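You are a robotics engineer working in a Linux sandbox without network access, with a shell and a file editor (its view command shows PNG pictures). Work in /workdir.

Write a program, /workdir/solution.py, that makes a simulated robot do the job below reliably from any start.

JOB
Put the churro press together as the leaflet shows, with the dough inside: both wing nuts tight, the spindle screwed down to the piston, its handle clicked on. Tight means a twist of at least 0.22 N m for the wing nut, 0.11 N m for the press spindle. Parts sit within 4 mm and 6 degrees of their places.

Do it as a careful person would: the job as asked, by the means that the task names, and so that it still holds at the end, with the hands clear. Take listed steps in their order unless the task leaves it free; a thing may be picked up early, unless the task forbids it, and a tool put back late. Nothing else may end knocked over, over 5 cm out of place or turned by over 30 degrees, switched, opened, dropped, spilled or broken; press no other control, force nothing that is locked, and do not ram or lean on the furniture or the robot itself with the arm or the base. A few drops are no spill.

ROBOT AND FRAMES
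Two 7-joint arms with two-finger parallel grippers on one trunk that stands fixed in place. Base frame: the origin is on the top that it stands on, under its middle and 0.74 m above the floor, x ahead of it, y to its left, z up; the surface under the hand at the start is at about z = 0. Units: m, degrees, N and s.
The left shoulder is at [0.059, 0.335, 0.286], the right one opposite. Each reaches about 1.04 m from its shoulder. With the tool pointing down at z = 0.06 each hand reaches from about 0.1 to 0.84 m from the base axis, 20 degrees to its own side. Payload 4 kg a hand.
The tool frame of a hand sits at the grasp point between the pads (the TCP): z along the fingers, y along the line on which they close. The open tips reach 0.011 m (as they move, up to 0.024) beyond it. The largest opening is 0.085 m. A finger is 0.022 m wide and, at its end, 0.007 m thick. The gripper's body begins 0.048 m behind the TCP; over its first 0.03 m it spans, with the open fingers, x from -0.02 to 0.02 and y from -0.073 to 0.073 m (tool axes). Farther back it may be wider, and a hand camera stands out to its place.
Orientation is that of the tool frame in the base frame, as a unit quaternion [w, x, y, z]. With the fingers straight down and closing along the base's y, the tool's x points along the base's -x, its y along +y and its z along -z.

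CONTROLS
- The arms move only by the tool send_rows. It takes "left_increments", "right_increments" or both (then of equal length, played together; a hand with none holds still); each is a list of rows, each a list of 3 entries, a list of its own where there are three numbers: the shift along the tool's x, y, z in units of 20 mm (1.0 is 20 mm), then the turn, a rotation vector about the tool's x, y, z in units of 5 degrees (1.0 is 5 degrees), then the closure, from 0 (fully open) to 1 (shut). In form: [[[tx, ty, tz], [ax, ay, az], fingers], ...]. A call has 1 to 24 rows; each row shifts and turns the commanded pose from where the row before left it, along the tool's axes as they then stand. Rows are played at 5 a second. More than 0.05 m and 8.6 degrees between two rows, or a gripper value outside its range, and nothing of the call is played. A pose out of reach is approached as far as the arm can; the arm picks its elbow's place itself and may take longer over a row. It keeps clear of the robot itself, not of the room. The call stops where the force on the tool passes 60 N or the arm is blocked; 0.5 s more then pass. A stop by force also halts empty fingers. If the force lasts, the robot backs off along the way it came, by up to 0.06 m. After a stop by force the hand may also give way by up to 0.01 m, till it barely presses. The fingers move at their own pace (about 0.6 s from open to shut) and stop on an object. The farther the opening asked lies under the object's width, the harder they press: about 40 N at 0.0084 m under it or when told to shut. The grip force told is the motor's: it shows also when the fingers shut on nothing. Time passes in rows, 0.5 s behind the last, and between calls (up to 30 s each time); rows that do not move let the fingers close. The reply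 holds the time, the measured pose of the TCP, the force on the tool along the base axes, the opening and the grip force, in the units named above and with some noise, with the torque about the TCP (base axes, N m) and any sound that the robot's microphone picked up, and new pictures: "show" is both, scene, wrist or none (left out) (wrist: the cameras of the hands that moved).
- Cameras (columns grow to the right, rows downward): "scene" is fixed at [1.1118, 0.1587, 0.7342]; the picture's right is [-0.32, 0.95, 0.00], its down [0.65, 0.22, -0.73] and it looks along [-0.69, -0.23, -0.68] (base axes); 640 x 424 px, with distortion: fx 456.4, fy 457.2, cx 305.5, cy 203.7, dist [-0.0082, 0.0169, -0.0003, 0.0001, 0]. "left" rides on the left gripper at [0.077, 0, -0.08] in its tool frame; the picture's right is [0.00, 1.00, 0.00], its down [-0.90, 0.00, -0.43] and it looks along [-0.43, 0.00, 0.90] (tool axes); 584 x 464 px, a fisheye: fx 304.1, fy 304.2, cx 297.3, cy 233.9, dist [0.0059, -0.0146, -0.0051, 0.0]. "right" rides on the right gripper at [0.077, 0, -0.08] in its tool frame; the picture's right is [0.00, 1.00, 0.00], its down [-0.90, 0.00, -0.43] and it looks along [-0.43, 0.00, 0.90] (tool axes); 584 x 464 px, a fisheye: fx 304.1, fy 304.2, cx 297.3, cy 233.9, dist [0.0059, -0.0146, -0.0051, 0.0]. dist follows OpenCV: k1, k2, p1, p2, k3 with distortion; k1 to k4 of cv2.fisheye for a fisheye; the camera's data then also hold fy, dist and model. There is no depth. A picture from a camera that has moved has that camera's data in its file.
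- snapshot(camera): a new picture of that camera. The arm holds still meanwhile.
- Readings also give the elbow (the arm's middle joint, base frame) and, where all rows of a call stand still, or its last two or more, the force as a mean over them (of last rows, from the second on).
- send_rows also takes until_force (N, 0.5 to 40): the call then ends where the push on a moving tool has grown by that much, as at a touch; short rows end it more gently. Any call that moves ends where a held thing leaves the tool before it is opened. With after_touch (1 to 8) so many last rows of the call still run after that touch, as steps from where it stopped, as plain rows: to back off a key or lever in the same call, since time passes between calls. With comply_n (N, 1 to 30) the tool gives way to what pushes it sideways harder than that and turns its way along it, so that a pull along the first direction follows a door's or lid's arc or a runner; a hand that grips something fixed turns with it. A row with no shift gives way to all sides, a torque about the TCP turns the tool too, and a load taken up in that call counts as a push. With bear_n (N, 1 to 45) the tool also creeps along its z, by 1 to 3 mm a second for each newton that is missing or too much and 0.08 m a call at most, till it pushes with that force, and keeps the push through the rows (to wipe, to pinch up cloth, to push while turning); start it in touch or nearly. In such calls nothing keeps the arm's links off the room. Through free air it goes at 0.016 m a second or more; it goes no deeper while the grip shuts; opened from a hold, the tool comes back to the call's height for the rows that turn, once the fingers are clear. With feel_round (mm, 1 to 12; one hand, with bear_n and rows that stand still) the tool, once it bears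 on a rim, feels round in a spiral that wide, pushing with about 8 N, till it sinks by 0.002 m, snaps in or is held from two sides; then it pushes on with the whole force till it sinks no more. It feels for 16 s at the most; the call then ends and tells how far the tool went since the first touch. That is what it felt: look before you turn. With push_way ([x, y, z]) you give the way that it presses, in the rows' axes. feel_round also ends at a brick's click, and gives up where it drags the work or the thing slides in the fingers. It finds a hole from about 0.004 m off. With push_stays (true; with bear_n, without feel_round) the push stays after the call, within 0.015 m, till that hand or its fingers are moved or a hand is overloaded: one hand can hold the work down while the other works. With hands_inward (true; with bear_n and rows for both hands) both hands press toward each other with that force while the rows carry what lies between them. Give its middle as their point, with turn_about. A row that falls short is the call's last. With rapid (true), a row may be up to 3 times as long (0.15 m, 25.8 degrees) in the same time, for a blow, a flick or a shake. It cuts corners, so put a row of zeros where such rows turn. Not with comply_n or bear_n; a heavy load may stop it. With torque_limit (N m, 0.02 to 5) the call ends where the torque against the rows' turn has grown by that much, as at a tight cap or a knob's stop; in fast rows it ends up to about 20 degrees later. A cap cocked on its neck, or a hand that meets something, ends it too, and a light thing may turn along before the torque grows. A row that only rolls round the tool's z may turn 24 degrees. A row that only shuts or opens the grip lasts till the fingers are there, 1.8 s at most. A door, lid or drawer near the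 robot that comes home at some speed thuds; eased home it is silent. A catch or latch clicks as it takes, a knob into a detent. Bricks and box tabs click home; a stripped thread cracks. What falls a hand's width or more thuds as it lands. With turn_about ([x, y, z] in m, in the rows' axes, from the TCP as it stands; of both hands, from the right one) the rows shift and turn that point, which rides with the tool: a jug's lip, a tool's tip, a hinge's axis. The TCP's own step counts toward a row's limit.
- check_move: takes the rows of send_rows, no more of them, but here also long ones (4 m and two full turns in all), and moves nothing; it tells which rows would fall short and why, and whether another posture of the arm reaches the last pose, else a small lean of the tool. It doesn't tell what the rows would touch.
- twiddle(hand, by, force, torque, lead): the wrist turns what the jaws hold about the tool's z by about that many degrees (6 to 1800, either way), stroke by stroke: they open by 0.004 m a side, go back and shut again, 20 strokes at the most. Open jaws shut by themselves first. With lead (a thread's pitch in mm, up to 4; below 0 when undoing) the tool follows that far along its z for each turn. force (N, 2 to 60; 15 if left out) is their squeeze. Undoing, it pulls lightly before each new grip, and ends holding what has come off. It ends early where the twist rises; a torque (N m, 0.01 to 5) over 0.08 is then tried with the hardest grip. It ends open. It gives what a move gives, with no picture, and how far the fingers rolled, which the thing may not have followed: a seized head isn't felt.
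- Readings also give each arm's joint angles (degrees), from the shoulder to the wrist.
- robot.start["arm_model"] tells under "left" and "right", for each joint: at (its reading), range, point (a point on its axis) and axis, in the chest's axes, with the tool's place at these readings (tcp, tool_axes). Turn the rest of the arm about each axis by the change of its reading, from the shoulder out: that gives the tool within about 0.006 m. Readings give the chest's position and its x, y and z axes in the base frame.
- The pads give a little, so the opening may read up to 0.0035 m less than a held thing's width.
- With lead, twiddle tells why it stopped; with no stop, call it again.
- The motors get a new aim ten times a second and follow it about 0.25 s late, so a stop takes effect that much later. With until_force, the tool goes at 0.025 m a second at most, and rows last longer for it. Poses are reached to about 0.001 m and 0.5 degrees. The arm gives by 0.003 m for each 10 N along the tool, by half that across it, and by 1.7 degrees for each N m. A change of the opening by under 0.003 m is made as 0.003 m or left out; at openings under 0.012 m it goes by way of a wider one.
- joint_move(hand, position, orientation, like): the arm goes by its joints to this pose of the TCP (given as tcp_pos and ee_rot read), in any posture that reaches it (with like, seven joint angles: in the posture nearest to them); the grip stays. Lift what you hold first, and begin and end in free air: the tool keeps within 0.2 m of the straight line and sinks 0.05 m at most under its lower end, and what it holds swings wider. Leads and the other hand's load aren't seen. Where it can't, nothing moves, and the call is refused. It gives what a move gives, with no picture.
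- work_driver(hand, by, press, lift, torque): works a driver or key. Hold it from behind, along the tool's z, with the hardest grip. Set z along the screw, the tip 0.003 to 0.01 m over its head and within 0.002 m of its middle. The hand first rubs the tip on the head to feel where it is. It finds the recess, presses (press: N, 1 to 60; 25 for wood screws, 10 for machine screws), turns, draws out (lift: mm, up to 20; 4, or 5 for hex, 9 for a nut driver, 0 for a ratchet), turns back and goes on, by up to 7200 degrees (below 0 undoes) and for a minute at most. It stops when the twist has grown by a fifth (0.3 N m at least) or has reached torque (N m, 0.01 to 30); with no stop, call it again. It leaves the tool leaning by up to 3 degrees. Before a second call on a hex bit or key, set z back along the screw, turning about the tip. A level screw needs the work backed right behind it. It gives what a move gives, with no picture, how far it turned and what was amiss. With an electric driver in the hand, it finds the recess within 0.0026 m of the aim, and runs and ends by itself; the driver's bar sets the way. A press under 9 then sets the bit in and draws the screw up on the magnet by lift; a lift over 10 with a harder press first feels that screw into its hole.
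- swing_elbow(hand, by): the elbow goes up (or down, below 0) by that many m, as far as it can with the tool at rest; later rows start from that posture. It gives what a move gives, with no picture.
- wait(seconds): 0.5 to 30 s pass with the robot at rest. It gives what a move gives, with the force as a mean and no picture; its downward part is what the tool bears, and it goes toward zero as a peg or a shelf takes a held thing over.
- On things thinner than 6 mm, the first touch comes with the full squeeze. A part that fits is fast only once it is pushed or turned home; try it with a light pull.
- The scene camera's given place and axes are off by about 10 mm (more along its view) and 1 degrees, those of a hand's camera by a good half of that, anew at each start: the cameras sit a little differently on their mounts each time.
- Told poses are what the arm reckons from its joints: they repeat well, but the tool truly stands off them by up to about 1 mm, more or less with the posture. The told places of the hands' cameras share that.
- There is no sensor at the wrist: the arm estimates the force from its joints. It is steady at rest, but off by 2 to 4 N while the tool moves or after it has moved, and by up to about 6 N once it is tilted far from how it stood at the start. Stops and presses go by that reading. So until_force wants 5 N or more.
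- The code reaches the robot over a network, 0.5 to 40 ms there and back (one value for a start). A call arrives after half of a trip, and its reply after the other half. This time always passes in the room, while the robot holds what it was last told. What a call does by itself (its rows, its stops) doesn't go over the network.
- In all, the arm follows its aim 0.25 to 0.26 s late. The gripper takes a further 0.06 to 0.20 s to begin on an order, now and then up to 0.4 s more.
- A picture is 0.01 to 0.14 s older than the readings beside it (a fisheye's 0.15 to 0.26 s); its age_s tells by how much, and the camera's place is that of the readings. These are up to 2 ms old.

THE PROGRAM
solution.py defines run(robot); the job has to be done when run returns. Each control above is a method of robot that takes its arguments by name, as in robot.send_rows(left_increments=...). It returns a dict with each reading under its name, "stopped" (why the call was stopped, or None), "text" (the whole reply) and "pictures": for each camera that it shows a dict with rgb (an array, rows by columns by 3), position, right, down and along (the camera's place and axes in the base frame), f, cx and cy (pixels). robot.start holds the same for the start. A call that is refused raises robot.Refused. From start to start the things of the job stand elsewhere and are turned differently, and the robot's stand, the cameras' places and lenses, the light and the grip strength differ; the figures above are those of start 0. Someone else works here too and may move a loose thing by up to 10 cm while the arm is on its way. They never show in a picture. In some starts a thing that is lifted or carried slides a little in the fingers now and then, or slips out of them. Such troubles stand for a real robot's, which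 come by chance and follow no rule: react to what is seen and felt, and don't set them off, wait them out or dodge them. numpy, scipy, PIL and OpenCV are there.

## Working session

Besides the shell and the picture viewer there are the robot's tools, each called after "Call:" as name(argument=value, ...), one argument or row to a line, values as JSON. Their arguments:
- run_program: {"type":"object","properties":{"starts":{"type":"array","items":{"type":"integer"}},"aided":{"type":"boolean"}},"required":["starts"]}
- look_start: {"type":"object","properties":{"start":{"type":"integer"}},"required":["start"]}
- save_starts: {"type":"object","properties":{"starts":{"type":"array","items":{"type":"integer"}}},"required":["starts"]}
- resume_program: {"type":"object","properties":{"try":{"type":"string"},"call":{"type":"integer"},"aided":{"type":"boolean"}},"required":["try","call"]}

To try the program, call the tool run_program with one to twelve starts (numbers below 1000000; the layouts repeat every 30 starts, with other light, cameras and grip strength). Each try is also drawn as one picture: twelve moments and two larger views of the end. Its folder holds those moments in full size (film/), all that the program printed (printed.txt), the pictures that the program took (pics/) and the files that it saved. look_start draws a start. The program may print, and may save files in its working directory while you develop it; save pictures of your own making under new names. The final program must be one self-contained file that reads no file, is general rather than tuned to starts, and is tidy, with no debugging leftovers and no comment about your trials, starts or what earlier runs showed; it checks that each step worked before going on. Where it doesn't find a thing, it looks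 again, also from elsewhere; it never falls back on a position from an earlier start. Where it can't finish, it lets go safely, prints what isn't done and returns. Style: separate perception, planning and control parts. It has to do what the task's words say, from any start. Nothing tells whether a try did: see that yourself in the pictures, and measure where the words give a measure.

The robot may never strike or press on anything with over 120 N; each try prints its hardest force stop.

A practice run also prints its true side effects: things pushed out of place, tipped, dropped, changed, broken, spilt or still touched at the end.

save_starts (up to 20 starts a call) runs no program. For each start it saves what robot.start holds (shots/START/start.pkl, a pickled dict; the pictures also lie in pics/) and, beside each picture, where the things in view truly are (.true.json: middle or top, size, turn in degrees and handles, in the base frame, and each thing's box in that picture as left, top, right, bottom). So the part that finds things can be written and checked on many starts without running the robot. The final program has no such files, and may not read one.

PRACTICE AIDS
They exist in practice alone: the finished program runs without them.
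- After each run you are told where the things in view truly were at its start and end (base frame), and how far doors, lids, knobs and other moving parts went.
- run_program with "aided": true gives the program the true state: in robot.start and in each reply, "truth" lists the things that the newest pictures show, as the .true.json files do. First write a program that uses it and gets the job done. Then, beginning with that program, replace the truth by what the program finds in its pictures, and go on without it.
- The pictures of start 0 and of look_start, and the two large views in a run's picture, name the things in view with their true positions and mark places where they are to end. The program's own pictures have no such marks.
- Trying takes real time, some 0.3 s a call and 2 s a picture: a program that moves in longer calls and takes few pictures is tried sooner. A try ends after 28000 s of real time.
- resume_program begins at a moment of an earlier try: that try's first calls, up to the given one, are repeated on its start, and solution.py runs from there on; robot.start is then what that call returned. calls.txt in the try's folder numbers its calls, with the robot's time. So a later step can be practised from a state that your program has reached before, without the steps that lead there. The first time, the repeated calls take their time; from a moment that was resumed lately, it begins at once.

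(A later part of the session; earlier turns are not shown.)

```bash
cd /workdir; cat src/2_perception*
```

```text
# ======================================================================================================
# Perception
# ======================================================================================================

# Each colour is a range of brightness, of red over green and of yellow over blue (logarithms, the table is 0).
COLOURS = {
    "red": ((-3, 0.3), (0.3, 3), (-0.1, 1.2)),
    "brass": ((-2.5, 0.6), (0, 0.6), (0.38, 5)),
    "cream": ((-1.0, 0.7), (0, 0.2), (0.11, 0.45)),
    "pale": ((-0.75, 0.8), (-0.12, 0.05), (-0.17, -0.02)),
    "black": ((-4, -0.75), (-0.4, 0.15), (-0.4, 0.15)),
    "tray": ((-1.0, 0), (-0.3, -0.08), (-0.38, -0.14)),
}
GOOD_FIT = 0.55
FEWEST_POINTS = 18

# How far a fit may move a thing along and turn it about its own axes (m, radians).
ON_TABLE = np.array([0.006, 0.006, 0.0015, 0.004, 0.004, 0.15])
ON_PRESS = np.array([0.004, 0.004, 0.001, 0.004, 0.004, 0.05])
IN_HAND = np.array([0.002, 0.002, 0.0004, 0.004, 0.006, 0.02])
UNCALIBRATED = np.array([0.012, 0.012, 0.015, 0.04, 0.04, 0.1])
LOOSELY = np.array([0.006, 0.006, 0.006, 0.08, 0.08, 0.2])
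MOUNT = np.array([0.006, 0.006, 0.006, 0.012, 0.012, 0.012])


class Camera:
    """What is learnt about one camera: the colour of the table in its pictures and how it sits on its mount."""

    def __init__(self, picture):
        pixels = np.log(picture["rgb"][::4, ::4].reshape(-1, 3) + 1.0)
        light = pixels.mean(1)
        pixels = pixels[(light >= np.percentile(light, 75)) & (light <= np.percentile(light, 97))]
        warmth = pixels[:, 0] - pixels[:, 2]
        low, high = np.percentile(warmth, [45, 90])
        self.white = np.exp(np.median(pixels[(warmth >= low) & (warmth <= high)], 0))
        self.mount = np.eye(4)


class View:
    """One picture, with the hand that shows in it."""

    def __init__(self, picture, camera, hand=None):
        self.picture, self.camera, self.hand = picture, camera, hand
        self.told = frame(picture["position"], np.stack([picture[k] for k in ("right", "down", "along")], 1))
        self.image = ((picture["rgb"] + 1.0) / camera.white).astype(np.float32)

    @property
    def eye(self):
        return (self.told @ self.camera.mount)[:3, 3]

    def project(self, points, mount=None):
        lens, k = self.picture, self.picture["dist"]
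        pose = self.told @ (self.camera.mount if mount is None else mount)
        x, y, z = np.moveaxis(carry(inv(pose), points), -1, 0)
        if lens["model"] == "fisheye":
            radius = np.maximum(np.hypot(x, y), 1e-9)
            angle = np.arctan2(radius, z)
            scale = angle * np.polyval([*k[::-1], 1], angle ** 2) / radius
        else:
            z = np.maximum(z, 1e-3)
            scale = np.polyval([k[4], k[1], k[0], 1], np.minimum((x * x + y * y) / (z * z), 2)) / z
        return np.stack([lens["cx"] + lens["f"] * x * scale, lens["cy"] + lens["fy"] * y * scale], -1)

    def frames(self, pixels):
        size = np.array(self.image.shape[1::-1])
        return (np.abs(pixels - size / 2) < size / 2 - 6).all(-1) & (norm(pixels - size / 2, axis=-1) < 0.55 * size[0])

    def shows(self, points, others=()):
        """Which points lie in the picture with neither the hand nor another thing before them."""
        free = self.frames(self.project(points))
        for thing in [*others, self.hand] if self.hand else others:
            free &= ~hides(thing, points, self.eye, 0.7 * MM)
        return free

    def sample(self, pixels, image=None):
        pixels = np.clip(pixels, -50, 2000).astype(np.float32)
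        return cv2.remap(self.image if image is None else image, pixels[..., 0], pixels[..., 1], cv2.INTER_LINEAR,
                         borderMode=cv2.BORDER_REPLICATE)

    def top_view(self, grid, z):
        """The picture as it would look from straight above if everything in it lay at height z."""
        pixels = self.project(np.dstack([grid, np.full(grid.shape[:2], z)]))
        inside = self.frames(pixels)
        step = np.median(norm(np.diff(pixels, axis=0), axis=2)[inside[1:]]) if inside[1:].any() else 1
        return self.sample(pixels, cv2.GaussianBlur(self.image, (0, 0), max(0.5, 0.4 * step))), inside


def hides(thing, points, eye, grow):
    to_own = inv(thing.pose)
    start = carry(to_own, points)
    way = carry(to_own, eye) - start
    return np.any([shape.stops(start, way, grow) for shape in thing.model.shapes], 0)


def has_colour(image, colour):
    """1 where the image has that colour, else 0. "busy" is the restless look of knurled steel."""
    if colour == "busy":
        grey = image.mean(-1)
        mean, square = cv2.blur(grey, (5, 5)), cv2.blur(grey * grey, (5, 5))
        return ((square - mean * mean > (0.1 * mean) ** 2) & (image[..., 0] < 1.25 * image[..., 2])).astype(np.float32)
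    red, green, blue = np.moveaxis(np.log(np.maximum(image, 1e-3)), -1, 0)
    values = ((red + green + blue) / 3, red - green, (red + green) / 2 - blue)
    return np.all([(v > low) & (v < high) for v, (low, high) in zip(values, COLOURS[colour])], 0).astype(np.float32)


def square_grid(centre, radius, step):
    line_up = np.arange(-round(radius / step), round(radius / step) + 1) * step
    return np.stack(np.meshgrid(centre[0] + line_up, centre[1] + line_up, indexing="ij"), -1)


def edge_directions(image):
    """The direction of the edge at each pixel as cosine and sine of twice its angle, faded where it is weak."""
    along_x, along_y = (cv2.Sobel(np.sqrt(image), cv2.CV_32F, dx, dy) / 8 for dx, dy in ((0, 1), (1, 0)))
    xx, yy, xy = (along_x ** 2).sum(2), (along_y ** 2).sum(2), (along_x * along_y).sum(2)
    strength = xx + yy + 0.03 ** 2
    return (xx - yy) / strength, 2 * xy / strength


def propose(model, view, centre, radius, z, count):
    """The likeliest upright poses within a square, from the model's level edges and colours."""
    step = max(1.5 * MM, 0.012 * max(norm(shape.lines("t")[0][0][0, :2]) for shape in model.shapes) * 2.2)
    rim = int(0.115 / step)
    grid = square_grid(centre, radius + rim * step, step)
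    size = len(grid) - 2 * rim
    edges, paints = [], []
    for shape in model.shapes:
        lines = shape.lines([letter for letter in shape.edges if letter in "tb"])
        if lines or shape.colour:
            image, inside = view.top_view(grid, z + shape.top)
            cosine, sine = (channel * inside for channel in edge_directions(image))
            edges += [(cosine, sine, point, tangent) for points, tangents in lines
                      for point, tangent in zip(points[::2], tangents[::2])]
            if shape.colour:
                paint = has_colour(image, shape.colour) * inside
                paints += [(paint, point) for point in shape.face()]
    best, best_yaw = np.full((size, size), -np.inf), np.zeros((size, size))
    for yaw in [0] if model.is_round else range(0, 180, 4):
        spin = turn("z", yaw)[:2, :2]

        def window(channel, point):
            i, j = rim + np.rint(spin @ point[:2] / step).astype(int)
            return channel[i:i + size, j:j + size]

        score = np.zeros((size, size), np.float32)
        for cosine, sine, point, tangent in edges:
            angle = 2 * (np.arctan2(tangent[1], tangent[0]) + np.radians(yaw))
            score -= window(cosine, point) * float(np.cos(angle) / len(edges))
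            score -= window(sine, point) * float(np.sin(angle) / len(edges))
        for paint, point in paints:
            score += window(paint, point) / len(paints)
        best_yaw[score > best] = yaw
        best = np.maximum(best, score)
    poses, near = [], int(0.012 / step)
    for _ in range(count):
        i, j = np.unravel_index(np.argmax(best), best.shape)
        poses.append(shift(*grid[rim + i, rim + j], z) @ turn("z", best_yaw[i, j]))
        best[max(0, i - near):i + near + 1, max(0, j - near):j + near + 1] = -np.inf
    return poses


@dataclass
class Trace:
    """Points of a model's outline and the edges of one picture that they are paired with."""
    view: View
    points: np.ndarray
    pixels: np.ndarray
    normals: np.ndarray
    weights: np.ndarray

    def misses(self, pose, mount=None):
        return ((self.view.project(carry(pose, self.points), mount) - self.pixels) * self.normals).sum(1)


def outline(thing, view, others):
    """The points of the thing's outline that the view shows, in its own frame, their pixels and normals there."""
    eye = carry(inv(thing.pose), view.eye)
    lines = [found for shape in thing.model.shapes for found in shape.lines(shape.edges, eye)]
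    points, tangents = (np.vstack(column) for column in zip(*lines))
    world = carry(thing.pose, points)
    seen = view.shows(world, others) & ~hides(thing, world, view.eye, -0.3 * MM)
    pixels = view.project(world[seen])
    along = view.project(carry(thing.pose, points + 1e-4 * tangents)[seen]) - pixels
    return points[seen], pixels, along[:, ::-1] * (-1, 1) / (norm(along, axis=1, keepdims=True) + 1e-12)


def edge_peaks(view, pixels, normals, span):
    """Steps across an outline and, for each of its points, how sure it is that an edge lies at each step."""
    steps = np.arange(-span - 2, span + 2.01, 0.25)
    across, along = pixels[:, None] + normals[:, None] * steps[:, None], normals[:, None, ::-1] * (1, -1)
    profile = sum(view.sample(across + k * along) for k in (-1, 0, 1)) / 3
    slope = 4 * norm(gaussian_filter1d(profile, 2.8, axis=1, order=1), axis=2)
    slope /= np.sqrt(gaussian_filter1d(profile.mean(2), 8, axis=1))
    peak = (slope >= np.roll(slope, 1, 1)) & (slope > np.roll(slope, -1, 1)) & (np.abs(steps) <= span)
    excess = np.maximum(slope - 0.02, 0)
    return steps, peak * excess / (excess + 0.04)


def trace(thing, view, others, span=2):
    """Pairs each visible point of the thing's outline with an edge within span pixels."""
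    points, pixels, normals = outline(thing, view, others)
    if len(points) == 0:
        return Trace(view, points, pixels, normals, np.zeros(0))
    steps, peaks = edge_peaks(view, pixels, normals, span)
    pick = np.argmax(peaks * np.exp(-0.85 * (steps / span) ** 2), 1)
    return Trace(view, points, pixels + normals * steps[pick, None], normals, peaks[np.arange(len(points)), pick])


def sweep(thing, view, others, slack):
    """Tries all shifts and headings within the slack and gives the one that puts most of the outline on edges."""
    points, pixels, normals = outline(thing, view, others)
    if len(points) == 0:
        return np.zeros(6)
    found = Trace(view, points, pixels, normals, None)
    rates = np.stack([found.misses(thing.pose @ nudge(1e-5 * unit)) / 1e-5 for unit in np.eye(6)])
    travel = np.sqrt((rates ** 2).mean(1)) * slack
    span = min(np.ceil(np.abs(rates.T * slack).sum(1).max()), 40)
    steps, peaks = edge_peaks(view, pixels, normals, span)
    best, rows = np.zeros(6), np.arange(len(points))
    counts = np.clip(np.rint(travel / 0.8), 0, (9, 9, 3, 0, 0, 3)).astype(int)
    reach = slack * (counts > 0)
    for _ in range(2):
        pace = reach / np.maximum(counts, 1)
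        blur = max(0.7, 0.5 * (pace * travel / np.maximum(slack, 1e-9)).max())
        merit = gaussian_filter1d(peaks, 4 * blur, axis=1) * 10 * blur
        tries = np.stack(np.meshgrid(*(np.arange(-n, n + 1) for n in counts)), -1).reshape(-1, 6) * pace + best
        index = np.clip(np.rint((tries @ rates - steps[0]) * 4), 0, len(steps) - 1).astype(int)
        score = np.minimum(merit, 1)[rows, index].mean(1) - 0.03 * ((tries / np.maximum(slack, 1e-9)) ** 2).sum(1)
        best, reach, counts = tries[np.argmax(score)], pace * 1.5, np.minimum(counts, 3)
    return best


def solve(misses, weights, slack, values, tolerance):
    """Robust least squares; slack tells how far each value is expected to stray from zero.

    Neighbouring edge points share their errors, so together they count only as a few dozen would.
    """
    for _ in range(3):
        miss = misses(values)
        slope = np.stack([(misses(values + 1e-5 * unit) - miss) / 1e-5 for unit in np.eye(len(values))], 1)
        trust = weights / (1 + (miss / tolerance) ** 2) * 400 / max(len(miss), 40)
        firmness = 1 / np.maximum(slack, 1e-6) ** 2
        values = values - np.linalg.solve(slope.T * trust @ slope + np.diag(firmness),
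                                          slope.T * trust @ miss + firmness * values)
    return values


def quality(thing, view, others):
    """From 0 to 1: how much of the outline lies on edges and how much of the faces has its colour."""
    found = trace(thing, view, others)
    if len(found.points) < FEWEST_POINTS:
        return 0.0
    on_edges = np.mean((np.abs(found.misses(thing.pose)) < 1.1) * np.minimum(1, 3 * found.weights))
    shares = []
    for shape in thing.model.shapes:
        if shape.colour in COLOURS:
            face = carry(thing.pose, shape.face())
            face = face[view.shows(face, others) & ~hides(thing, face, view.eye, -0.3 * MM)]
            if len(face):
                shares += list(has_colour(view.sample(view.project(face)[None]), shape.colour)[0])
    return on_edges * min(1, 0.2 + np.mean(shares)) if shares else on_edges


def fit(thing, view, others, slack):
    """The thing, moved so that its outline lies on the picture's edges."""
    slack = slack * [1, 1, 1, 1, 1, not thing.model.is_round]
    values = sweep(thing, view, others, slack)
    for _ in range(2):
        found = trace(Thing(thing.model, thing.pose @ nudge(values)), view, others)
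        if len(found.points) < FEWEST_POINTS:
            return Thing(thing.model, thing.pose)
        values = solve(lambda v: found.misses(thing.pose @ nudge(v)), found.weights, slack / 2, values, 0.6)
    moved = Thing(thing.model, thing.pose @ nudge(values))
    moved.worth = quality(moved, view, others)
    return moved


def share_shown(thing, view, others):
    """How much of the thing's top the view shows."""
    rims = [points for shape in thing.model.shapes if shape.edges for points, _ in shape.lines("t")]
    return view.shows(carry(thing.pose, np.vstack(rims)), others).mean()


def search(model, view, centre, radius, z, others):
    """Things of this model that stand upright at about height z near the centre."""
    fits = [fit(Thing(model, pose), view, others, ON_TABLE) for pose in propose(model, view, centre, radius, z, 3)]
    return [thing for thing in fits if thing.worth > GOOD_FIT and share_shown(thing, view, others) > 0.6]


def patches(views, colour, centre, radius):
    """Middles and areas of the patches of one colour on the table, the largest first."""
    step = 5 * MM
    grid = square_grid(centre, radius, step)
    votes, seen = 0, 0
    for view in views:
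        image, inside = view.top_view(grid, TRAY_FLOOR)
        if view.hand:
            inside &= ~hides(view.hand, np.insert(grid.reshape(-1, 2), 2, 0, 1), view.eye, 0).reshape(inside.shape)
        votes, seen = votes + has_colour(image, colour) * inside, seen + inside
    mask = cv2.morphologyEx((votes > 0.45 * seen).astype(np.uint8), cv2.MORPH_OPEN, np.ones((3, 3)))
    _, _, stats, middles = cv2.connectedComponentsWithStats(mask)
    found = [(grid[0, 0] + step * middle[::-1], area * step ** 2) for middle, area in zip(middles[1:], stats[1:, 4])]
    return sorted(found, key=lambda patch: -patch[1])


def calibrate(camera, sightings, bench):
    """Finds the camera's mount from pictures of the stand that were taken with the hand turned differently.

    Each sighting is a view and the stand as fitted to that view alone. Gives the stand and the worst quality.
    """
    guess = bench.stand.pose
    stands = [Thing(STAND, facing(stand, heading(guess))) for _, stand in sightings]
    views = [view for view, _ in sightings]
    slack, values = np.r_[0.02, 0.02, 0.0005, 0.002, 0.002, 0.1, MOUNT], np.zeros(12)
    traces = [trace(stand, view, bench.parts_on(stand)) for view, stand in zip(views, stands)]
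    for tolerance in (20, 3, 0.7, 0.5, 0.5):
        values = solve(lambda v: np.concatenate([t.misses(guess @ nudge(v[:6]), nudge(v[6:])) for t in traces]),
                       4 * np.concatenate([t.weights for t in traces]), slack, values, tolerance)
        stand, camera.mount = Thing(STAND, guess @ nudge(values[:6])), nudge(values[6:])
        if tolerance < 3:
            traces = [trace(stand, view, bench.parts_on(stand)) for view in views]
    return stand, min(quality(stand, view, bench.parts_on(stand)) for view in views)


class Bench:
    """What is known of the things on the table."""

    def __init__(self):
        self.stand = None
        self.trays = []
        self.loose = []
        self.fitted = {}

    def parts_on(self, stand):
        """The fitted parts as they would lie on this stand."""
        pose = facing(stand, heading(self.stand.pose))
        return [Thing(part.model, pose @ on_stand) for part, on_stand in self.fitted.items()]

    def press(self):
        """The stand and the parts on it, by name."""
        return {"stand": self.stand, **dict(zip((part.name for part in self.fitted), self.parts_on(self.stand)))}

    def things(self, without=None):
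        return [thing for thing in [*self.press().values(), *self.loose] if thing is not without]

    def seat(self, part, height):
        """Where the part's foot lies at this height (mm) on the stand, centred on what guides it."""
        guide = self.press()[part.guide].pose
        centre = self.stand.pose if part.guide == "stand" else shift(*guide[:2, 3] - self.stand.place[:2]) @ self.stand.pose
        return centre @ shift(part.x * MM, 0, height * MM)

    def see_stand(self, view, held=()):
        """Brings the stand's pose up to date. Tells whether the view showed it."""
        def fitted(pose):
            stand = Thing(STAND, at_height(upright(facing(Thing(STAND, pose), heading(self.stand.pose))), 0))
            return fit(stand, view, [*self.parts_on(stand), *held], ON_PRESS)

        stand = fitted(self.stand.pose)
        if stand.worth < 0.7:
            stand = max(stand, *map(fitted, propose(STAND, view, self.stand.place, 0.12, 0, 2)), key=lambda s: s.worth)
        if stand.worth > GOOD_FIT:
            self.stand = stand
        return stand.worth > GOOD_FIT

    def see_part(self, part, view, slack, held=()):
        """Fits a part that is on the stand."""
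        press = self.press()
        thing = press.pop(part.name)
        return fit(thing, view, [*press.values(), *held], slack)

    def survey(self, view, centre, radius):
        """Brings the loose parts near the centre up to date."""
        wanted = [part.model for part in PARTS if part not in self.fitted]
        press = list(self.press().values())
        unseen = [thing for thing in self.loose
                  if np.abs(thing.place[:2] - centre[:2]).max() > radius or share_shown(thing, view, press) < 0.8]
        found = [thing for model in dict.fromkeys(wanted) for thing in search(model, view, centre, radius, TRAY_FLOOR, press)]
        self.loose = []
        for thing in sorted(found + unseen, key=lambda t: 0.05 * (t in unseen) - t.worth):
            if thing.model in wanted and clearance([thing], surfaces(self.things())) > -1 * MM:
                wanted.remove(thing.model)
                self.loose.append(thing)
```

```bash
cd /workdir; cat src/3_planning* src/4_control*
```

```text
# ======================================================================================================
# Planning
# ======================================================================================================

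WRIST = 0.3095                    # from the TCP back to the wrist
NEAREST, FARTHEST = 0.26, 0.72    # from the shoulder to the wrist
MOST_ROLL = 140
LEANS = (0, 8, 16, 24, -8, -16)   # above 0 the camera rises over the part and the wrist draws away from it
OVER_LOOSE_PARTS = 0.115
OVER_EVERYTHING = 0.37
ROW_LENGTH, ROW_TURN = 0.04, 8.0


def yaw_of(tool):
    return np.degrees(np.arctan2(-tool[0, 1], tool[1, 1]))


def straight(start, goal, pace=ROW_LENGTH, spin=None, turn_pace=ROW_TURN):
    """Poses a row apart from start to goal; spin is the turn about the vertical, by default the shorter way."""
    spin = wrap(yaw_of(goal) - yaw_of(start)) if spin is None else spin
    rest = Rotation.from_matrix((inv(start) @ turn("z", -spin) @ goal)[:3, :3]).as_rotvec()
    way = goal[:3, 3] - start[:3, 3]
    count = int(max(1, np.ceil(norm(way) / pace - 1e-6), np.ceil((abs(spin) + np.degrees(norm(rest))) / turn_pace - 1e-6)))
    return [frame(start[:3, 3] + share * way, (turn("z", share * spin) @ start @ nudge([0, 0, 0, *share * rest]))[:3, :3])
            for share in np.arange(1, count + 1) / count]


class Reach:
    """Where one arm gets with its elbow up. Roll is the hand's turn away from the middle of its last joint."""

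    def __init__(self, shoulder):
        self.shoulder = shoulder

    def to_wrist(self, tool):
        return carry(tool, (0, 0, -WRIST)) - self.shoulder

    def bearing(self, tool):
        x, y, _ = self.to_wrist(tool)
        return np.degrees(np.arctan2(y, x))

    def roll(self, tool):
        return wrap(yaw_of(tool) - self.bearing(tool) - 180)

    def pointing_down(self, place, roll=0):
        return shift(*place) @ turn("z", self.bearing(shift(*place) @ DOWN) + 180 + roll) @ DOWN

    def strain(self, tool):
        """0 where the arm is at ease, infinite where it does not get."""
        stretch, roll = norm(self.to_wrist(tool)), abs(self.roll(tool))
        if not NEAREST <= stretch <= FARTHEST or roll > MOST_ROLL:
            return np.inf
        return (max(0, 0.30 - stretch, stretch - 0.67) / 0.025) ** 2 + (roll / MOST_ROLL) ** 4

    def within(self, tool):
        """The pose itself, or the nearest one at its height that is in reach."""
        way = self.to_wrist(tool)
        low, high = (np.sqrt(max(limit ** 2 - way[2] ** 2, 0.01)) for limit in (NEAREST - 0.005, FARTHEST + 0.005))
        return shift(*way[:2] * (np.clip(norm(way[:2]), low, high) / norm(way[:2]) - 1)) @ tool

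    def route(self, start, goal, carried, obstacles, lowest=0):
        """Up, across and down, as low as the obstacles allow. carried holds things in the tool frame."""
        spin = self.roll(goal) - self.roll(start) + wrap(self.bearing(goal) - self.bearing(start))
        if norm(goal[:2, 3] - start[:2, 3]) < 0.008 and apart(start, goal)[1] < 3:
            return [self.within(pose) for pose in straight(start, goal)]
        hangs = start[2, 3] - carry(start, surfaces(carried))[:, 2].min()
        z = max(start[2, 3], goal[2, 3], lowest, OVER_LOOSE_PARTS + hangs)
        while True:
            across = [self.within(pose) for pose in straight(at_height(start, z), at_height(goal, z), spin=spin)]
            if z > OVER_EVERYTHING or all(clearance(moved(carried, pose), obstacles) > 0.02 for pose in across):
                break
            z += 0.015
        up, down = straight(start, at_height(start, z)), straight(at_height(goal, z), goal)
        return [*map(self.within, up), *across, *map(self.within, down)]


def holding(part, lean):
    """The pose of the tool in the frame of the part that it holds."""
    tips = (part.tips + 11 * abs(np.sin(np.radians(lean)))) * MM
    return shift(z=tips) @ DOWN @ turn("y", lean) @ shift(z=-tip_reach(part.width * MM))


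def open_gap(part):
    return (part.width + part.spread) * MM


def crowding(part, tool, obstacles):
    """0 where the open hand has room at this pose, infinite where it would touch something."""
    room = clearance([Thing(gripper(open_gap(part)), tool)], obstacles)
    return np.inf if room < 3 * MM else (max(0, 0.016 - room) / 0.004) ** 2


@dataclass
class Plan:
    """One way of carrying a part to the stand: yaw is its heading as it is taken, way_round that on the stand."""
    cost: float
    side: str
    thing: Thing
    lean: float
    yaw: float
    way_round: float


def passing_height(part, bench):
    """The height (mm) at which the part's foot is clear of all that is on the stand."""
    return max(surfaces(bench.press().values())[:, 2].max() / MM, part.entry) + 15


def placings(part, bench, reach, hold):
    """The cost of each way round at which the part can be put on the stand with this hold, the cheapest first."""
    press, costs = surfaces(bench.press().values()), []
    for way_round in part.ways_round:
        high, low = (bench.seat(part, height) @ turn("z", way_round) @ hold
                     for height in (passing_height(part, bench), part.release))
        cost = max(reach.strain(high), reach.strain(low))
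        if cost < np.inf:
            costs.append((cost + crowding(part, low, press), way_round))
    return sorted(costs)


def plans(part, thing, bench, reaches):
    """The ways of carrying this thing to its place."""
    obstacles, found = surfaces(bench.things(without=thing)), []
    yaws = range(0, 360, 15) if part.model.is_round else heading(thing.pose) + np.array([0, 180])
    for (side, reach), lean in product(reaches.items(), LEANS):
        hold = holding(part, lean)
        place_cost, way_round = min(placings(part, bench, reach, hold), default=(np.inf, 0))
        for yaw in yaws if place_cost < np.inf else ():
            tool = facing(thing, yaw) @ hold
            cost = max(reach.strain(tool), reach.strain(raised(tool, 0.05)))
            if cost < np.inf:
                cost += crowding(part, tool, obstacles) + place_cost + (abs(lean) / 8) * (1 if lean > 0 else 1.6)
                found.append(Plan(cost, side, thing, lean, yaw, way_round))
    return [plan for plan in found if plan.cost < np.inf]


# ======================================================================================================
# Arm control
# ======================================================================================================

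class Link:
    """The line to the robot, with its newest readings and all that it has heard."""

    def __init__(self, robot):
        self.robot, self.readings, self.sounds = robot, robot.start, []

    def call(self, control, **arguments):
        try:
            reply = getattr(self.robot, control)(**arguments)
        except self.robot.Refused as refusal:
            raise Setback(f"{control} was refused: {refusal}") from None
        if "left_tcp_pos" in reply:
            self.readings = reply
        self.sounds += [line for line in reply["text"].splitlines() if line.startswith("heard")]
        return reply


class Arm:
    """One arm with its gripper and camera. aim is the pose it was last told, load what it holds, in the tool frame."""

    def __init__(self, link, side):
        self.link, self.side = link, side
        start = link.readings
        chest = frame(start["chest position"], np.transpose(start["chest axes"]))
        self.reach = Reach(carry(chest, start["arm_model"][side]["point"][1]))
        self.camera = Camera(start["pictures"][side])
        self.aim, self.gap, self.load = self.pose, FULL_GAP, None

    def reading(self, name):
        return self.link.readings[f"{self.side}_{name}"]

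    @property
    def pose(self):
        return frame(self.reading("tcp_pos"), Rotation.from_quat(np.roll(self.reading("ee_rot"), -1)).as_matrix())

    @property
    def held(self):
        """A list of what it holds, in the base frame."""
        return moved([self.load], self.pose) if self.load else []

    def view(self, picture):
        return View(picture, self.camera, Thing(jaws(self.reading("finger_gap")), self.pose))

    def look(self):
        return self.view(self.link.call("snapshot", camera=self.side)["pictures"][self.side])

    def rows(self, poses):
        closure = float(np.clip(1 - self.gap / FULL_GAP, 0, 1))
        steps = [inv(before) @ after for before, after in zip([self.aim, *poses], poses)]
        return {f"{self.side}_increments": [
            [(step[:3, 3] / 0.02).tolist(), (Rotation.from_matrix(step[:3, :3]).as_rotvec(degrees=True) / 5).tolist(), closure]
            for step in steps]}

    def play(self, poses, **options):
        """Sends the tool through these poses, one a row. Gives the reason if it was stopped."""
        for first in range(0, len(poses), 24):
            batch = poses[first:first + 24]
            stopped = self.link.call("send_rows", **self.rows(batch), **options)["stopped"]
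            if stopped:
                way = batch[-1][:3, 3] - self.aim[:3, 3]
                if "row's line" in stopped and norm(way) > 0:
                    self.aim = shift(*way * ((self.pose[:3, 3] - self.aim[:3, 3]) @ way) / (way @ way)) @ self.aim
                else:
                    self.aim = self.pose
                if self.load and "left the tool" in stopped:
                    raise Slipped("it slipped out of the fingers")
                return stopped
            self.aim = batch[-1]
        return None

    def rest(self, rows=2):
        self.play([self.aim] * rows)

    def follow(self, poses):
        """Moves through free air and comes to rest."""
        stopped = self.play([*poses, poses[-1], poses[-1]])
        if stopped:
            raise Setback(stopped)
        distance, angle = apart(self.pose, poses[-1])
        if distance > 4 * MM or angle > 3:
            self.aim = self.pose
            raise Setback(f"the {self.side} hand fell short by {distance / MM:.0f} mm and {angle:.0f} degrees")

    def move(self, goal):
        self.follow(straight(self.aim, goal, 0.03))

    def travel(self, goal, obstacles, lowest=0):
        carried = [Thing(gripper(self.reading("finger_gap") if self.load else self.gap), np.eye(4))]
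        self.follow(self.reach.route(self.aim, goal, carried + [self.load] * bool(self.load), obstacles, lowest))

    def lower(self, goal, force):
        """Goes slowly to the goal. Tells whether it touched something before."""
        return bool(self.play([*straight(self.aim, goal, 4 * MM), goal], until_force=force))

    def press(self, force, rows, **options):
        """Pushes straight down with this force for some rows."""
        stopped = self.play([self.aim] * rows, bear_n=force, push_way=(-self.aim[2, :3]).tolist(), **options)
        if not stopped:
            self.aim = raised(self.pose, -max(0, self.reading("contact_force")[2]) / 1500)

    def go_by_joints(self, goal, like):
        orientation = np.roll(Rotation.from_matrix(goal[:3, :3]).as_quat(), 1)
        stopped = self.link.call("joint_move", hand=self.side, position=goal[:3, 3].tolist(),
                                 orientation=orientation.tolist(), like=list(like))["stopped"]
        self.aim = self.pose if stopped else goal

    def rise(self, by):
        """Draws straight up out of contact, then tells the arm its pose anew, which is in doubt after a touch."""
        self.play([self.reach.within(pose) for pose in straight(self.aim, raised(self.aim, by), 0.015)])
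        self.go_by_joints(self.pose, self.reading("joint angles"))

    def raise_elbow(self):
        self.link.call("swing_elbow", hand=self.side, by=0.2)

    def set_fingers(self, gap):
        """Opens or shuts the fingers and gives the opening they come to."""
        self.gap = gap
        for _ in range(3):
            if not self.play([self.aim]):
                break
        return self.reading("finger_gap")

    def let_go(self, gap):
        self.load = None
        self.set_fingers(gap)

    def twist(self):
        """The torque against a clockwise turn, read at rest."""
        self.rest(1)
        return self.reading("torque")[2]
```

```bash
cd /workdir; cat src/5_job*; cat dev/hook.py
```

```text
# ======================================================================================================
# The job
# ======================================================================================================

PARK = np.array([0.27, 0.51, 0.42])
PARK_POSTURE = (-40, 0, 0, 90, 0, 90, 0)
ATTEMPTS = 5
STROKE_START, STROKE_END = 110, -70
SEATED_TWIST = 0.35     # N m; the readings stray by up to 0.15
NUT_TWIST = 0.48
SPINDLE_TWIST = 0.14    # the pads slip on the knob before it gets much tighter
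WING_PLAY = 28          # degrees by which the pads slip round a nut's hub before they meet its wings
PROBES = [(0, 0), *((1.3 * MM * np.cos(a), 1.3 * MM * np.sin(a)) for a in np.radians([0, 180, 60, 240, 120, 300]))]


class Job:
    def __init__(self, robot):
        self.link = Link(robot)
        self.arms = {side: Arm(self.link, side) for side in SIDES}
        self.bench = Bench()
        self.arm = None
        self.calibrated = set()
        self.searched = set()
        self.taken_from = None
        self.axis = None
        self.done = []

    # Moving about

    def travel(self, goal, lowest=0):
        self.arm.travel(goal, surfaces(self.bench.things()), lowest)

    def parking_pose(self, arm):
        return arm.reach.pointing_down(PARK * (1, np.sign(arm.reach.shoulder[1]), 1))

    def park(self):
        if self.arm:
            self.arm.gap = FULL_GAP
            self.travel(self.parking_pose(self.arm))
            self.arm = None

    def use(self, side):
        """Makes this arm the working one; the other goes out of the way."""
        if self.arm is not self.arms[side]:
            self.park()
            self.arm = self.arms[side]
        if side not in self.calibrated:
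            self.calibrate()
        return self.arm

    def easiest_side(self, place):
        """The arm that gets to this place best with its fingers straight down."""
        def cost(arm):
            tool = arm.reach.pointing_down(place)
            return min(arm.reach.strain(tool), 100 + apart(tool, arm.reach.within(tool))[0]) - (arm is self.arm)
        return min(self.arms.values(), key=cost).side

    def look_down(self, place, z, roll=0):
        self.arm.gap = FULL_GAP
        self.travel(self.arm.reach.within(self.arm.reach.pointing_down((*place[:2], z), roll)))
        return self.arm.look()

    # Finding things

    def get_ready(self):
        """Parks both arms with their elbows up and finds the stand and the trays roughly."""
        pictures = self.link.readings["pictures"]
        scene = Camera(pictures["scene"])
        views = [View(pictures["scene"], scene), *(arm.view(pictures[arm.side]) for arm in self.arms.values())]
        for arm in self.arms.values():
            if arm.aim[2, 3] < OVER_EVERYTHING - 0.01:
                arm.play(straight(arm.aim, at_height(arm.aim, OVER_EVERYTHING)))
            arm.go_by_joints(self.parking_pose(arm), PARK_POSTURE)
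        views.append(View(self.link.call("snapshot", camera="scene")["pictures"]["scene"], scene))
        lookouts = [(arm, (x, y * np.sign(arm.reach.shoulder[1]), OVER_EVERYTHING))
                    for arm in self.arms.values() for x, y in ((0.55, 0.05), (0.5, 0.35))]
        while True:
            plates = [middle for middle, area in patches(views, "red", (0.45, 0), 0.5) if area > 0.009]
            self.bench.trays = [middle for middle, area in patches(views, "tray", (0.45, 0), 0.5)[:2] if area > 0.02]
            if (plates and len(self.bench.trays) == 2) or not lookouts:
                break
            arm, place = lookouts.pop()
            arm.follow(straight(arm.aim, arm.reach.within(arm.reach.pointing_down(place))))
            views.append(arm.look())
            arm.follow(straight(arm.aim, self.parking_pose(arm)))
        if not plates:
            raise Stuck("the stand is nowhere to be seen")
        self.bench.stand = Thing(STAND, shift(*plates[0]))

    def calibrate(self):
        """Looks at the stand with the hand turned four ways to learn how the camera sits on its mount."""
        bench, sightings = self.bench, []
        z = surfaces(bench.press().values())[:, 2].max() + 0.06
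        for roll in (-40, -120, 40, 120, 80, 0, -80, -130):
            view = self.look_down(bench.stand.place, z, roll)
            poses = propose(STAND, view, bench.stand.place, 0.12, 0, 2)
            stand = max((fit(Thing(STAND, pose), view, bench.parts_on(Thing(STAND, pose)), UNCALIBRATED) for pose in poses),
                        key=lambda thing: thing.worth)
            if stand.worth > GOOD_FIT:
                sightings = [(v, s) for v, s in sightings if norm(s.place - stand.place) < 0.035] + [(view, stand)]
                bench.stand = Thing(STAND, at_height(upright(facing(stand, heading(bench.stand.pose))), 0))
            if len(sightings) >= 4:
                stand, worth = calibrate(self.arm.camera, sightings[-4:], bench)
                if worth > GOOD_FIT:
                    bench.stand = stand
                    self.calibrated.add(self.arm.side)
                    return
                self.arm.camera.mount = np.eye(4)
        raise Stuck(f"the {self.arm.side} camera does not make out the stand")

    def hunt(self, part):
        """Looks over the trays, then about the stand, until the part is found."""
        bench = self.bench
        shoulder = (self.arm or self.arms["right"]).reach.shoulder[:2]
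        trays = sorted(bench.trays, key=lambda tray: (tuple(tray) in self.searched, norm(tray - shoulder)))
        for roll, centre in [(roll, centre) for roll in (0, 100, -100) for centre in [*trays, bench.stand.place[:2]]]:
            if any(thing.model is part.model for thing in bench.loose):
                return
            self.use(self.easiest_side((*centre, 0.2)))
            bench.survey(self.look_down(centre, 0.27, roll), centre, 0.2)
            self.searched.add(tuple(centre))
        if not any(thing.model is part.model for thing in bench.loose):
            raise Stuck(f"the {part.name} is nowhere to be seen")

    def look_at_press(self):
        view = self.arm.look()
        if not self.bench.see_stand(view, self.arm.held):
            raise Setback("the stand is not where it was")
        return view

    # Taking a part

    def plan(self, part):
        self.hunt(part)
        reaches = {side: arm.reach for side, arm in self.arms.items()}
        found = [plan for thing in self.bench.loose if thing.model is part.model
                 for plan in plans(part, thing, self.bench, reaches)]

        def cost(plan):
            if self.arm is not self.arms[plan.side]:
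                return plan.cost + 2
            return plan.cost + abs(wrap(plan.yaw - yaw_of(self.arm.aim))) / 500

        if not found:
            raise Stuck(f"neither hand gets at the {part.name}")
        return min(found, key=cost)

    def take(self, part):
        """Takes the part off its tray. Gives the plan by which it did."""
        plan = self.plan(part)
        arm = self.use(plan.side)
        arm.gap = open_gap(part)
        tool = facing(plan.thing, plan.yaw) @ holding(part, plan.lean)
        self.travel(arm.reach.within(at_height(tool, OVER_LOOSE_PARTS + 0.035)))
        arm.raise_elbow()
        self.bench.survey(arm.look(), plan.thing.place, 0.14)

        plan = self.plan(part)
        arm = self.use(plan.side)
        arm.gap = open_gap(part)
        hold, over = holding(part, plan.lean), part.model.height - part.tips * MM + 0.012
        self.travel(raised(facing(plan.thing, plan.yaw) @ hold, over))
        thing = fit(plan.thing, arm.look(), self.bench.things(without=plan.thing), ON_TABLE)
        if thing.worth < GOOD_FIT:
            raise Setback("it is not where it was")
        pose = at_height(upright(facing(thing, plan.yaw)), TRAY_FLOOR)
        arm.move(raised(pose @ hold, over - 0.006))
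        if arm.lower(pose @ hold, 8) and arm.pose[2, 3] > (pose @ hold)[2, 3] + 2.5 * MM:
            raise Setback("the fingers met something on their way down")
        self.grip(part)
        arm.load = Thing(part.model, inv(arm.pose) @ facing(thing, plan.yaw))
        arm.load.pose[1, 3] = 0
        self.bench.loose.remove(plan.thing)
        self.taken_from = pose
        self.see_load(arm.look())
        return plan

    def grip(self, part):
        arm = self.arm
        gap = arm.set_fingers(part.squeeze * MM)
        if part.squeeze:
            arm.rest()
            if arm.reading("grasp_force") < 0.6:
                raise Setback("the fingers feel nothing")
        elif not -4 < gap / MM - part.width < 2:
            raise Setback(f"the fingers closed to {gap / MM:.1f} mm")

    def see_load(self, view):
        """Brings up to date how the part lies in the fingers."""
        arm = self.arm
        thing = fit(arm.held[0], view, (), IN_HAND)
        slid = fit(arm.held[0], view, (), LOOSELY)
        if slid.worth > thing.worth + 0.12:
            thing = fit(slid, view, (), LOOSELY)
        if thing.worth > GOOD_FIT:
            arm.load = Thing(thing.model, inv(arm.pose) @ thing.pose, thing.worth)
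        return thing.worth > GOOD_FIT

    # Putting it on the stand

    def tool_for(self, part, height, way_round):
        return self.bench.seat(part, height) @ turn("z", way_round) @ inv(self.arm.load.pose)

    def line_up(self, part, way_round):
        """Looks at the stand, the part's guide and the part in the fingers."""
        view, bench = self.look_at_press(), self.bench
        self.see_load(view)
        for guide in bench.fitted:
            if guide.name == part.guide:
                thing = bench.see_part(guide, view, IN_HAND, self.arm.held)
                if thing.worth > 0.65 and share_shown(thing, view, self.arm.held) > 0.4:
                    bench.fitted[guide] = inv(bench.stand.pose) @ thing.pose

    def put_in(self, part, way_round):
        """Carries the held part over its place and lowers it in, without letting go."""
        arm, bench = self.arm, self.bench
        height = passing_height(part, bench)
        for _ in range(3):
            before = bench.stand.pose
            self.travel(arm.reach.within(self.tool_for(part, height + 10, way_round)))
            self.line_up(part, way_round)
            if apart(before, bench.stand.pose)[0] < 0.01:
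                break
            way_round = min(placings(part, bench, arm.reach, inv(arm.load.pose)), default=(0, way_round))[1]
        arm.move(self.tool_for(part, height, way_round))
        for probe in PROBES if part.on_dough else PROBES[:3]:
            arm.move(self.tool_for(part, part.entry + 12, way_round))
            self.line_up(part, way_round)
            arm.move(shift(*probe) @ self.tool_for(part, part.entry + 5, way_round))
            goal = shift(*probe) @ self.tool_for(part, part.release, way_round)
            touched = arm.lower(goal if part.on_dough else raised(goal, -6 * MM), 6 if part.on_dough else 7)
            if touched and not part.on_dough and arm.pose[2, 3] > goal[2, 3] + 2 * MM:
                arm.press(10, 3, feel_round=4)
            if arm.pose[2, 3] < goal[2, 3] + 2 * MM:
                return
            arm.rise(self.tool_for(part, part.entry + 12, way_round)[2, 3] - arm.aim[2, 3])
        raise Setback("it does not go in")

    def note_fitted(self, part, height):
        stand = self.bench.stand.pose
        way_round = heading(self.arm.held[0].pose) - heading(stand)
        self.bench.fitted[part] = inv(stand) @ self.bench.seat(part, height) @ turn("z", way_round)

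    def withdraw(self, part):
        """Lets go and draws the hand up till it is clear of the press."""
        arm = self.arm
        arm.let_go(open_gap(part))
        top = surfaces(self.bench.press().values())[:, 2].max()
        arm.rise(top + 0.045 - arm.aim[2, 3])

    def confirm(self, part, height):
        """Looks whether the part sits in its place at this height, if need be from other sides."""
        bench = self.bench
        for roll in (None, 0, 90, -90):
            if roll is not None:
                self.look_down(bench.seat(part, 0)[:3, 3], surfaces(bench.press().values())[:, 2].max() + 0.045, roll)
            thing = bench.see_part(part, self.look_at_press(), ON_PRESS)
            off = inv(bench.seat(part, height)) @ thing.pose
            if thing.worth > GOOD_FIT and norm(off[:3, 3]) < 3.5 * MM:
                bench.fitted[part] = inv(bench.stand.pose) @ thing.pose
                return
        raise Setback("it is not seen in its place")

    # Screwing and clicking

    def grip_on_press(self, part, roll):
        """Takes hold of a part that sits on the press, with the fingers straight down and about this roll."""
        bench = self.bench
        hold = holding(part, 0)
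        arm = self.use(self.easiest_side((bench.press()[part.name].pose @ hold)[:3, 3]))

        def tool():
            thing = bench.press()[part.name]
            return upright(facing(thing, yaw_of(arm.reach.pointing_down(thing.place, roll)))) @ hold

        arm.gap = open_gap(part)
        over = part.model.height - part.tips * MM + 0.012
        self.travel(arm.reach.within(raised(tool(), over)))
        thing = bench.see_part(part, self.look_at_press(), ON_PRESS)
        if thing.worth > GOOD_FIT:
            bench.fitted[part] = inv(bench.stand.pose) @ thing.pose
        arm.move(raised(tool(), over - 0.006))
        if arm.lower(tool(), 8) and arm.pose[2, 3] > tool()[2, 3] + 2.5 * MM:
            raise Setback("the fingers met something on their way down")
        self.grip(part)
        arm.load = Thing(part.model, inv(hold))

    def roll(self, degrees, pace, z=None, **options):
        """Turns the tool clockwise about its upright axis. Tells whether it was stopped."""
        aim = self.arm.aim
        goal = shift(*self.axis, aim[2, 3] if z is None else z) @ turn("z", yaw_of(aim) - degrees) @ DOWN
        return bool(self.arm.play(straight(aim, goal, spin=-degrees, turn_pace=pace), **options))

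    def screw(self, part):
        """Screws the held part down, half a turn at a stroke, until it is tight."""
        arm, bench = self.arm, self.bench
        self.axis = arm.aim[:2, 3]
        start = bench.fitted[part][2, 3]
        grip_height = arm.aim[2, 3] - start
        to_go = (start / MM - part.seat) / part.pitch * 360
        turned, free, binds = 0, [], 0
        tighten = self.tighten_nut if part.model is NUT else self.tighten_spindle

        def height(degrees):
            return max(part.seat * MM, start - degrees / 360 * part.pitch * MM)

        while turned < to_go + 900 and binds < 4:
            before = arm.reach.roll(arm.aim)
            if before < STROKE_END + 3:
                load = arm.load
                arm.let_go(open_gap(part) + 0.01 * (part.model is NUT))
                self.roll(-180, 23)
                self.grip(part)
                arm.load = load
                continue
            stroke = before - STROKE_END
            stopped = self.roll(stroke, 23 if turned + stroke < to_go - 200 else 12, grip_height + height(turned + stroke),
                                torque_limit=SEATED_TWIST)
            turned += before - arm.reach.roll(arm.aim)
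            self.note_fitted(part, height(turned) / MM)
            binds += stopped
            if not stopped:
                free.append(arm.reading("torque")[2])
            elif height(turned) < (part.seat + 2.5) * MM and tighten(np.median(free or [0.08])):
                return
        raise Setback("it does not get tight")

    def tighten_nut(self, free):
        """Turns on in small steps till the pads drive the wings hard enough. Tells whether they did."""
        arm = self.arm
        for step in (8, 8, *[3] * 13):
            self.roll(step, 8)
            if arm.twist() - free > NUT_TWIST:
                arm.load = Thing(NUT, turn("z", -WING_PLAY) @ arm.load.pose)
                return True
        return False

    def tighten_spindle(self, free):
        """Turns on with the pads slipping on the knob. Tells whether that took a twist."""
        twists = []
        for _ in range(4):
            self.roll(12, 6)
            twists.append(self.arm.twist() - free)
        return np.mean(twists) > SPINDLE_TWIST

    def click(self, part):
        """Presses on the handle's hub with shut fingers until it is heard to snap."""
        bench = self.bench
        place = bench.seat(part, part.release)[:3, 3] + (0, 0, part.model.height + tip_reach(0))
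        arm = self.use(self.easiest_side(place))
        arm.gap = 0
        self.travel(arm.reach.within(arm.reach.pointing_down(place + (0, 0, 0.025))))
        self.look_at_press()
        tool = arm.reach.pointing_down((*bench.seat(part, 0)[:2, 3], place[2]))
        arm.move(raised(tool, 0.008))
        arm.lower(raised(tool, -0.008), 6)
        for force in (14, 24, 34, 45, 45):
            if self.snapped():
                break
            arm.press(force, 8)
        arm.rise(0.04 + arm.pose[2, 3] - arm.aim[2, 3])
        if not self.snapped():
            raise Setback("it was not heard to click")

    def snapped(self):
        return any("snap" in sound or "click" in sound for sound in self.link.sounds)

    # The steps

    def fit_part(self, part):
        bench = self.bench
        self.link.sounds.clear()
        if part not in bench.fitted:
            plan = self.take(part)
            self.put_in(part, plan.way_round)
            self.note_fitted(part, part.release if part.pitch else part.seat)
            if not part.pitch or plan.lean:
                self.withdraw(part)
                self.confirm(part, part.release if part.pitch else part.seat)
        if part.pitch:
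            if not self.arm.load:
                self.grip_on_press(part, STROKE_START - 90 * (part.model is NUT))
            self.screw(part)
            self.note_fitted(part, part.seat)
            self.withdraw(part)
        elif part.model is HANDLE:
            self.click(part)
            self.arm.set_fingers(FULL_GAP)
        else:
            return
        self.confirm(part, part.seat)

    def put_back(self, part):
        """Sets the held part down where it was taken."""
        arm = self.arm
        tool = self.taken_from @ inv(arm.load.pose)
        self.travel(arm.reach.within(raised(tool, 0.015)))
        arm.lower(raised(tool, -0.008 * (not part.squeeze)), 6)

    def recover(self, part):
        """Frees the hand after a setback and sees whether the part is still on the press."""
        arm, bench = self.arm, self.bench
        if arm and arm.load and part not in bench.fitted and arm.reading("finger_gap") > (part.width - 6) * MM:
            with suppress(Setback):
                arm.rise(0.02)
                self.put_back(part)
        if arm:
            arm.let_go(max(open_gap(part), arm.reading("finger_gap")))
            arm.rise(0.05)
        if part in bench.fitted:
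            try:
                self.confirm(part, bench.fitted[part][2, 3] / MM)
            except Setback:
                del bench.fitted[part]

    def run(self):
        self.get_ready()
        for part in PARTS:
            for _ in range(ATTEMPTS):
                try:
                    self.fit_part(part)
                    break
                except Setback as setback:
                    print(f"{part.name}: {setback}")
                    self.recover(part)
            else:
                raise Stuck(f"the {part.name} could not be fitted")
            self.done.append(part)
            print(f"{part.name}: done")


def run(robot):
    job = Job(robot)
    try:
        job.run()
    except (Stuck, Setback) as reason:
        print(f"Giving up: {reason}. Not done:", ", ".join(part.name for part in PARTS if part not in job.done))
    job.park()


# ---- development hook (not part of the final program) ----
import sys, pickle, time, traceback
_N={'churro press stand':STAND,'star nozzle':NOZZLE,'press barrel':BARREL,'churro dough plug':DOUGH,'press piston':PISTON,'press crossbar':CROSSBAR,'wing nut':NUT,'press spindle':SPINDLE,'press handle':HANDLE}
_NM={STAND:'stand',NOZZLE:'nozzle',BARREL:'barrel',DOUGH:'dough',PISTON:'piston',CROSSBAR:'crossbar',NUT:'nut',SPINDLE:'spindle',HANDLE:'handle'}
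_S=dict(truth=[],n=0,fits=[],pics={},t=0)
_log=open('log.txt','w')
def _w(*a): print(*a,file=_log,flush=True)
def _where(k=3):
    fs=[f.name for f in traceback.extract_stack()[:-2] if f.name not in('<genexpr>','<listcomp>','<lambda>','_call','_fit','run','_run','<module>')]
    return '.'.join(fs[-k:])
_call0=Link.call
def _call(self,control,**a):
    r=_call0(self,control,**a); _S['n']+=1
    if r.get('truth') is not None: _S['truth']=r['truth']
    side=a.get('hand') or a.get('camera') or ('left' if 'left_increments' in a else 'right'); l=self.readings
    if side=='scene' or control=='check_move': _w(_S['n'],control,side,r['text'][:200] if control=='check_move' else ''); return r
    T=frame(l[side+'_tcp_pos'],Rotation.from_quat(np.roll(l[side+'_ee_rot'],-1)).as_matrix())
    rows=a.get(side+'_increments'); opt=' '.join(f'{k}={v}' for k,v in a.items() if k in('until_force','bear_n','feel_round','torque_limit'))
    extra=' | '.join(x for x in r['text'].split('\n') if x.startswith('heard') or 'first touch' in x)
    if control!='snapshot':
        _w(f"{_S['n']} t{l['time_s']:.0f} {side[0].upper()} {_where()} {control if control!='send_rows' else len(rows)} {opt} p{(T[:3,3]*1e3).round(1).tolist()} y{yaw_of(T):.0f} J7 {l[side+'_joint angles'][6]:.0f} J3 {l[side+'_joint angles'][2]:.0f} e{l[side+'_elbow'][2]:.2f} F{l[side+'_contact_force']} T{l[side+'_torque'][2]} g{l[side+'_finger_gap']*1e3:.1f}/{l[side+'_grasp_force']}",(r['stopped'] or '')[:110],extra)
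    else: _w(_S['n'],'snapshot',side,_where(2))
    return r
Link.call=_call
_fit0=fit
def _fit(thing,view,others,slack):
    out=_fit0(thing,view,others,slack); w=_where(2); m=thing.model
    tr=[t for t in _S['truth'] if _N.get(t['name']) is m]; e=''; tp=None
    if tr:
        c=carry(out.pose,(0,0,m.height/2)); t=min(tr,key=lambda t:norm(c-t['centre'])); tp=t
        e=f"err{((c[:2]-t['centre'][:2])*1e3).round(1).tolist()} z{out.place[2]*1e3-t['foot_top_z'][0]*1e3:.1f} yaw{wrap(2*(heading(out.pose)-t['yaw']))/2 if not m.is_round else 0:.1f} ttilt{t['tilt']}"
    if 'search' not in w or out.worth>0.5:
        d=inv(thing.pose)@out.pose
        _w(f"      fit {w} {_NM[m]} q{out.worth:.2f} at{(out.place*1e3).round(1).tolist()} h{heading(out.pose):.1f} tilt{slant(out.pose):.1f} moved{(d[:3,3]*1e3).round(1).tolist()} {e}")
    key=id(view.picture['rgb'])
    if key not in _S['pics']: _S['pics'][key]=(_S['n'],view.picture)
    _S['fits'].append(dict(n=_S['pics'][key][0],where=w,model=_NM[m],guess=thing.pose,pose=out.pose,worth=out.worth,slack=slack,mount=view.camera.mount.copy(),white=view.camera.white,
        hand=view.hand and view.hand.pose,gap=view.hand and 2*view.hand.model.shapes[3].low[1],others=[(_NM[o.model],o.pose) for o in others],truth=tp))
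    return out
fit=_fit
_cal0=calibrate
def calibrate(camera,sightings,bench):
    s,q=_cal0(camera,sightings,bench); m=camera.mount
    _w('      CAL',(s.place*1e3).round(1),round(heading(s.pose),1),'q%.2f'%q,(m[:3,3]*1e3).round(1),(Rotation.from_matrix(m[:3,:3]).as_rotvec()*1e3).round(1)); return s,q
_plan0=Job.plan
def _plan(self,part,*a):
    p=_plan0(self,part,*a); _w(f'      PLAN {part.name} {p.side} lean {p.lean} yaw {p.yaw:.0f} way {p.way_round} cost {p.cost:.1f} at {(p.thing.place*1e3).round()}'); return p
Job.plan=_plan
_print=print
def print(*a,**k):
    if 'file' in k: return _print(*a,**k)
    _print(*a); _print('>>>>',*a,file=_log,flush=True)
_run0=run
def run(robot):
    t0=time.time()
    try: _run0(robot)
    except BaseException:
        _w(traceback.format_exc()); _print(traceback.format_exc()[-900:])
    pics={n:dict(p,rgb=cv2.imencode('.png',p['rgb'])[1]) for n,p in _S['pics'].values()}
    pickle.dump(dict(fits=_S['fits'],pics=pics),open('fits.pkl','wb')); _w('real',round(time.time()-t0))
```

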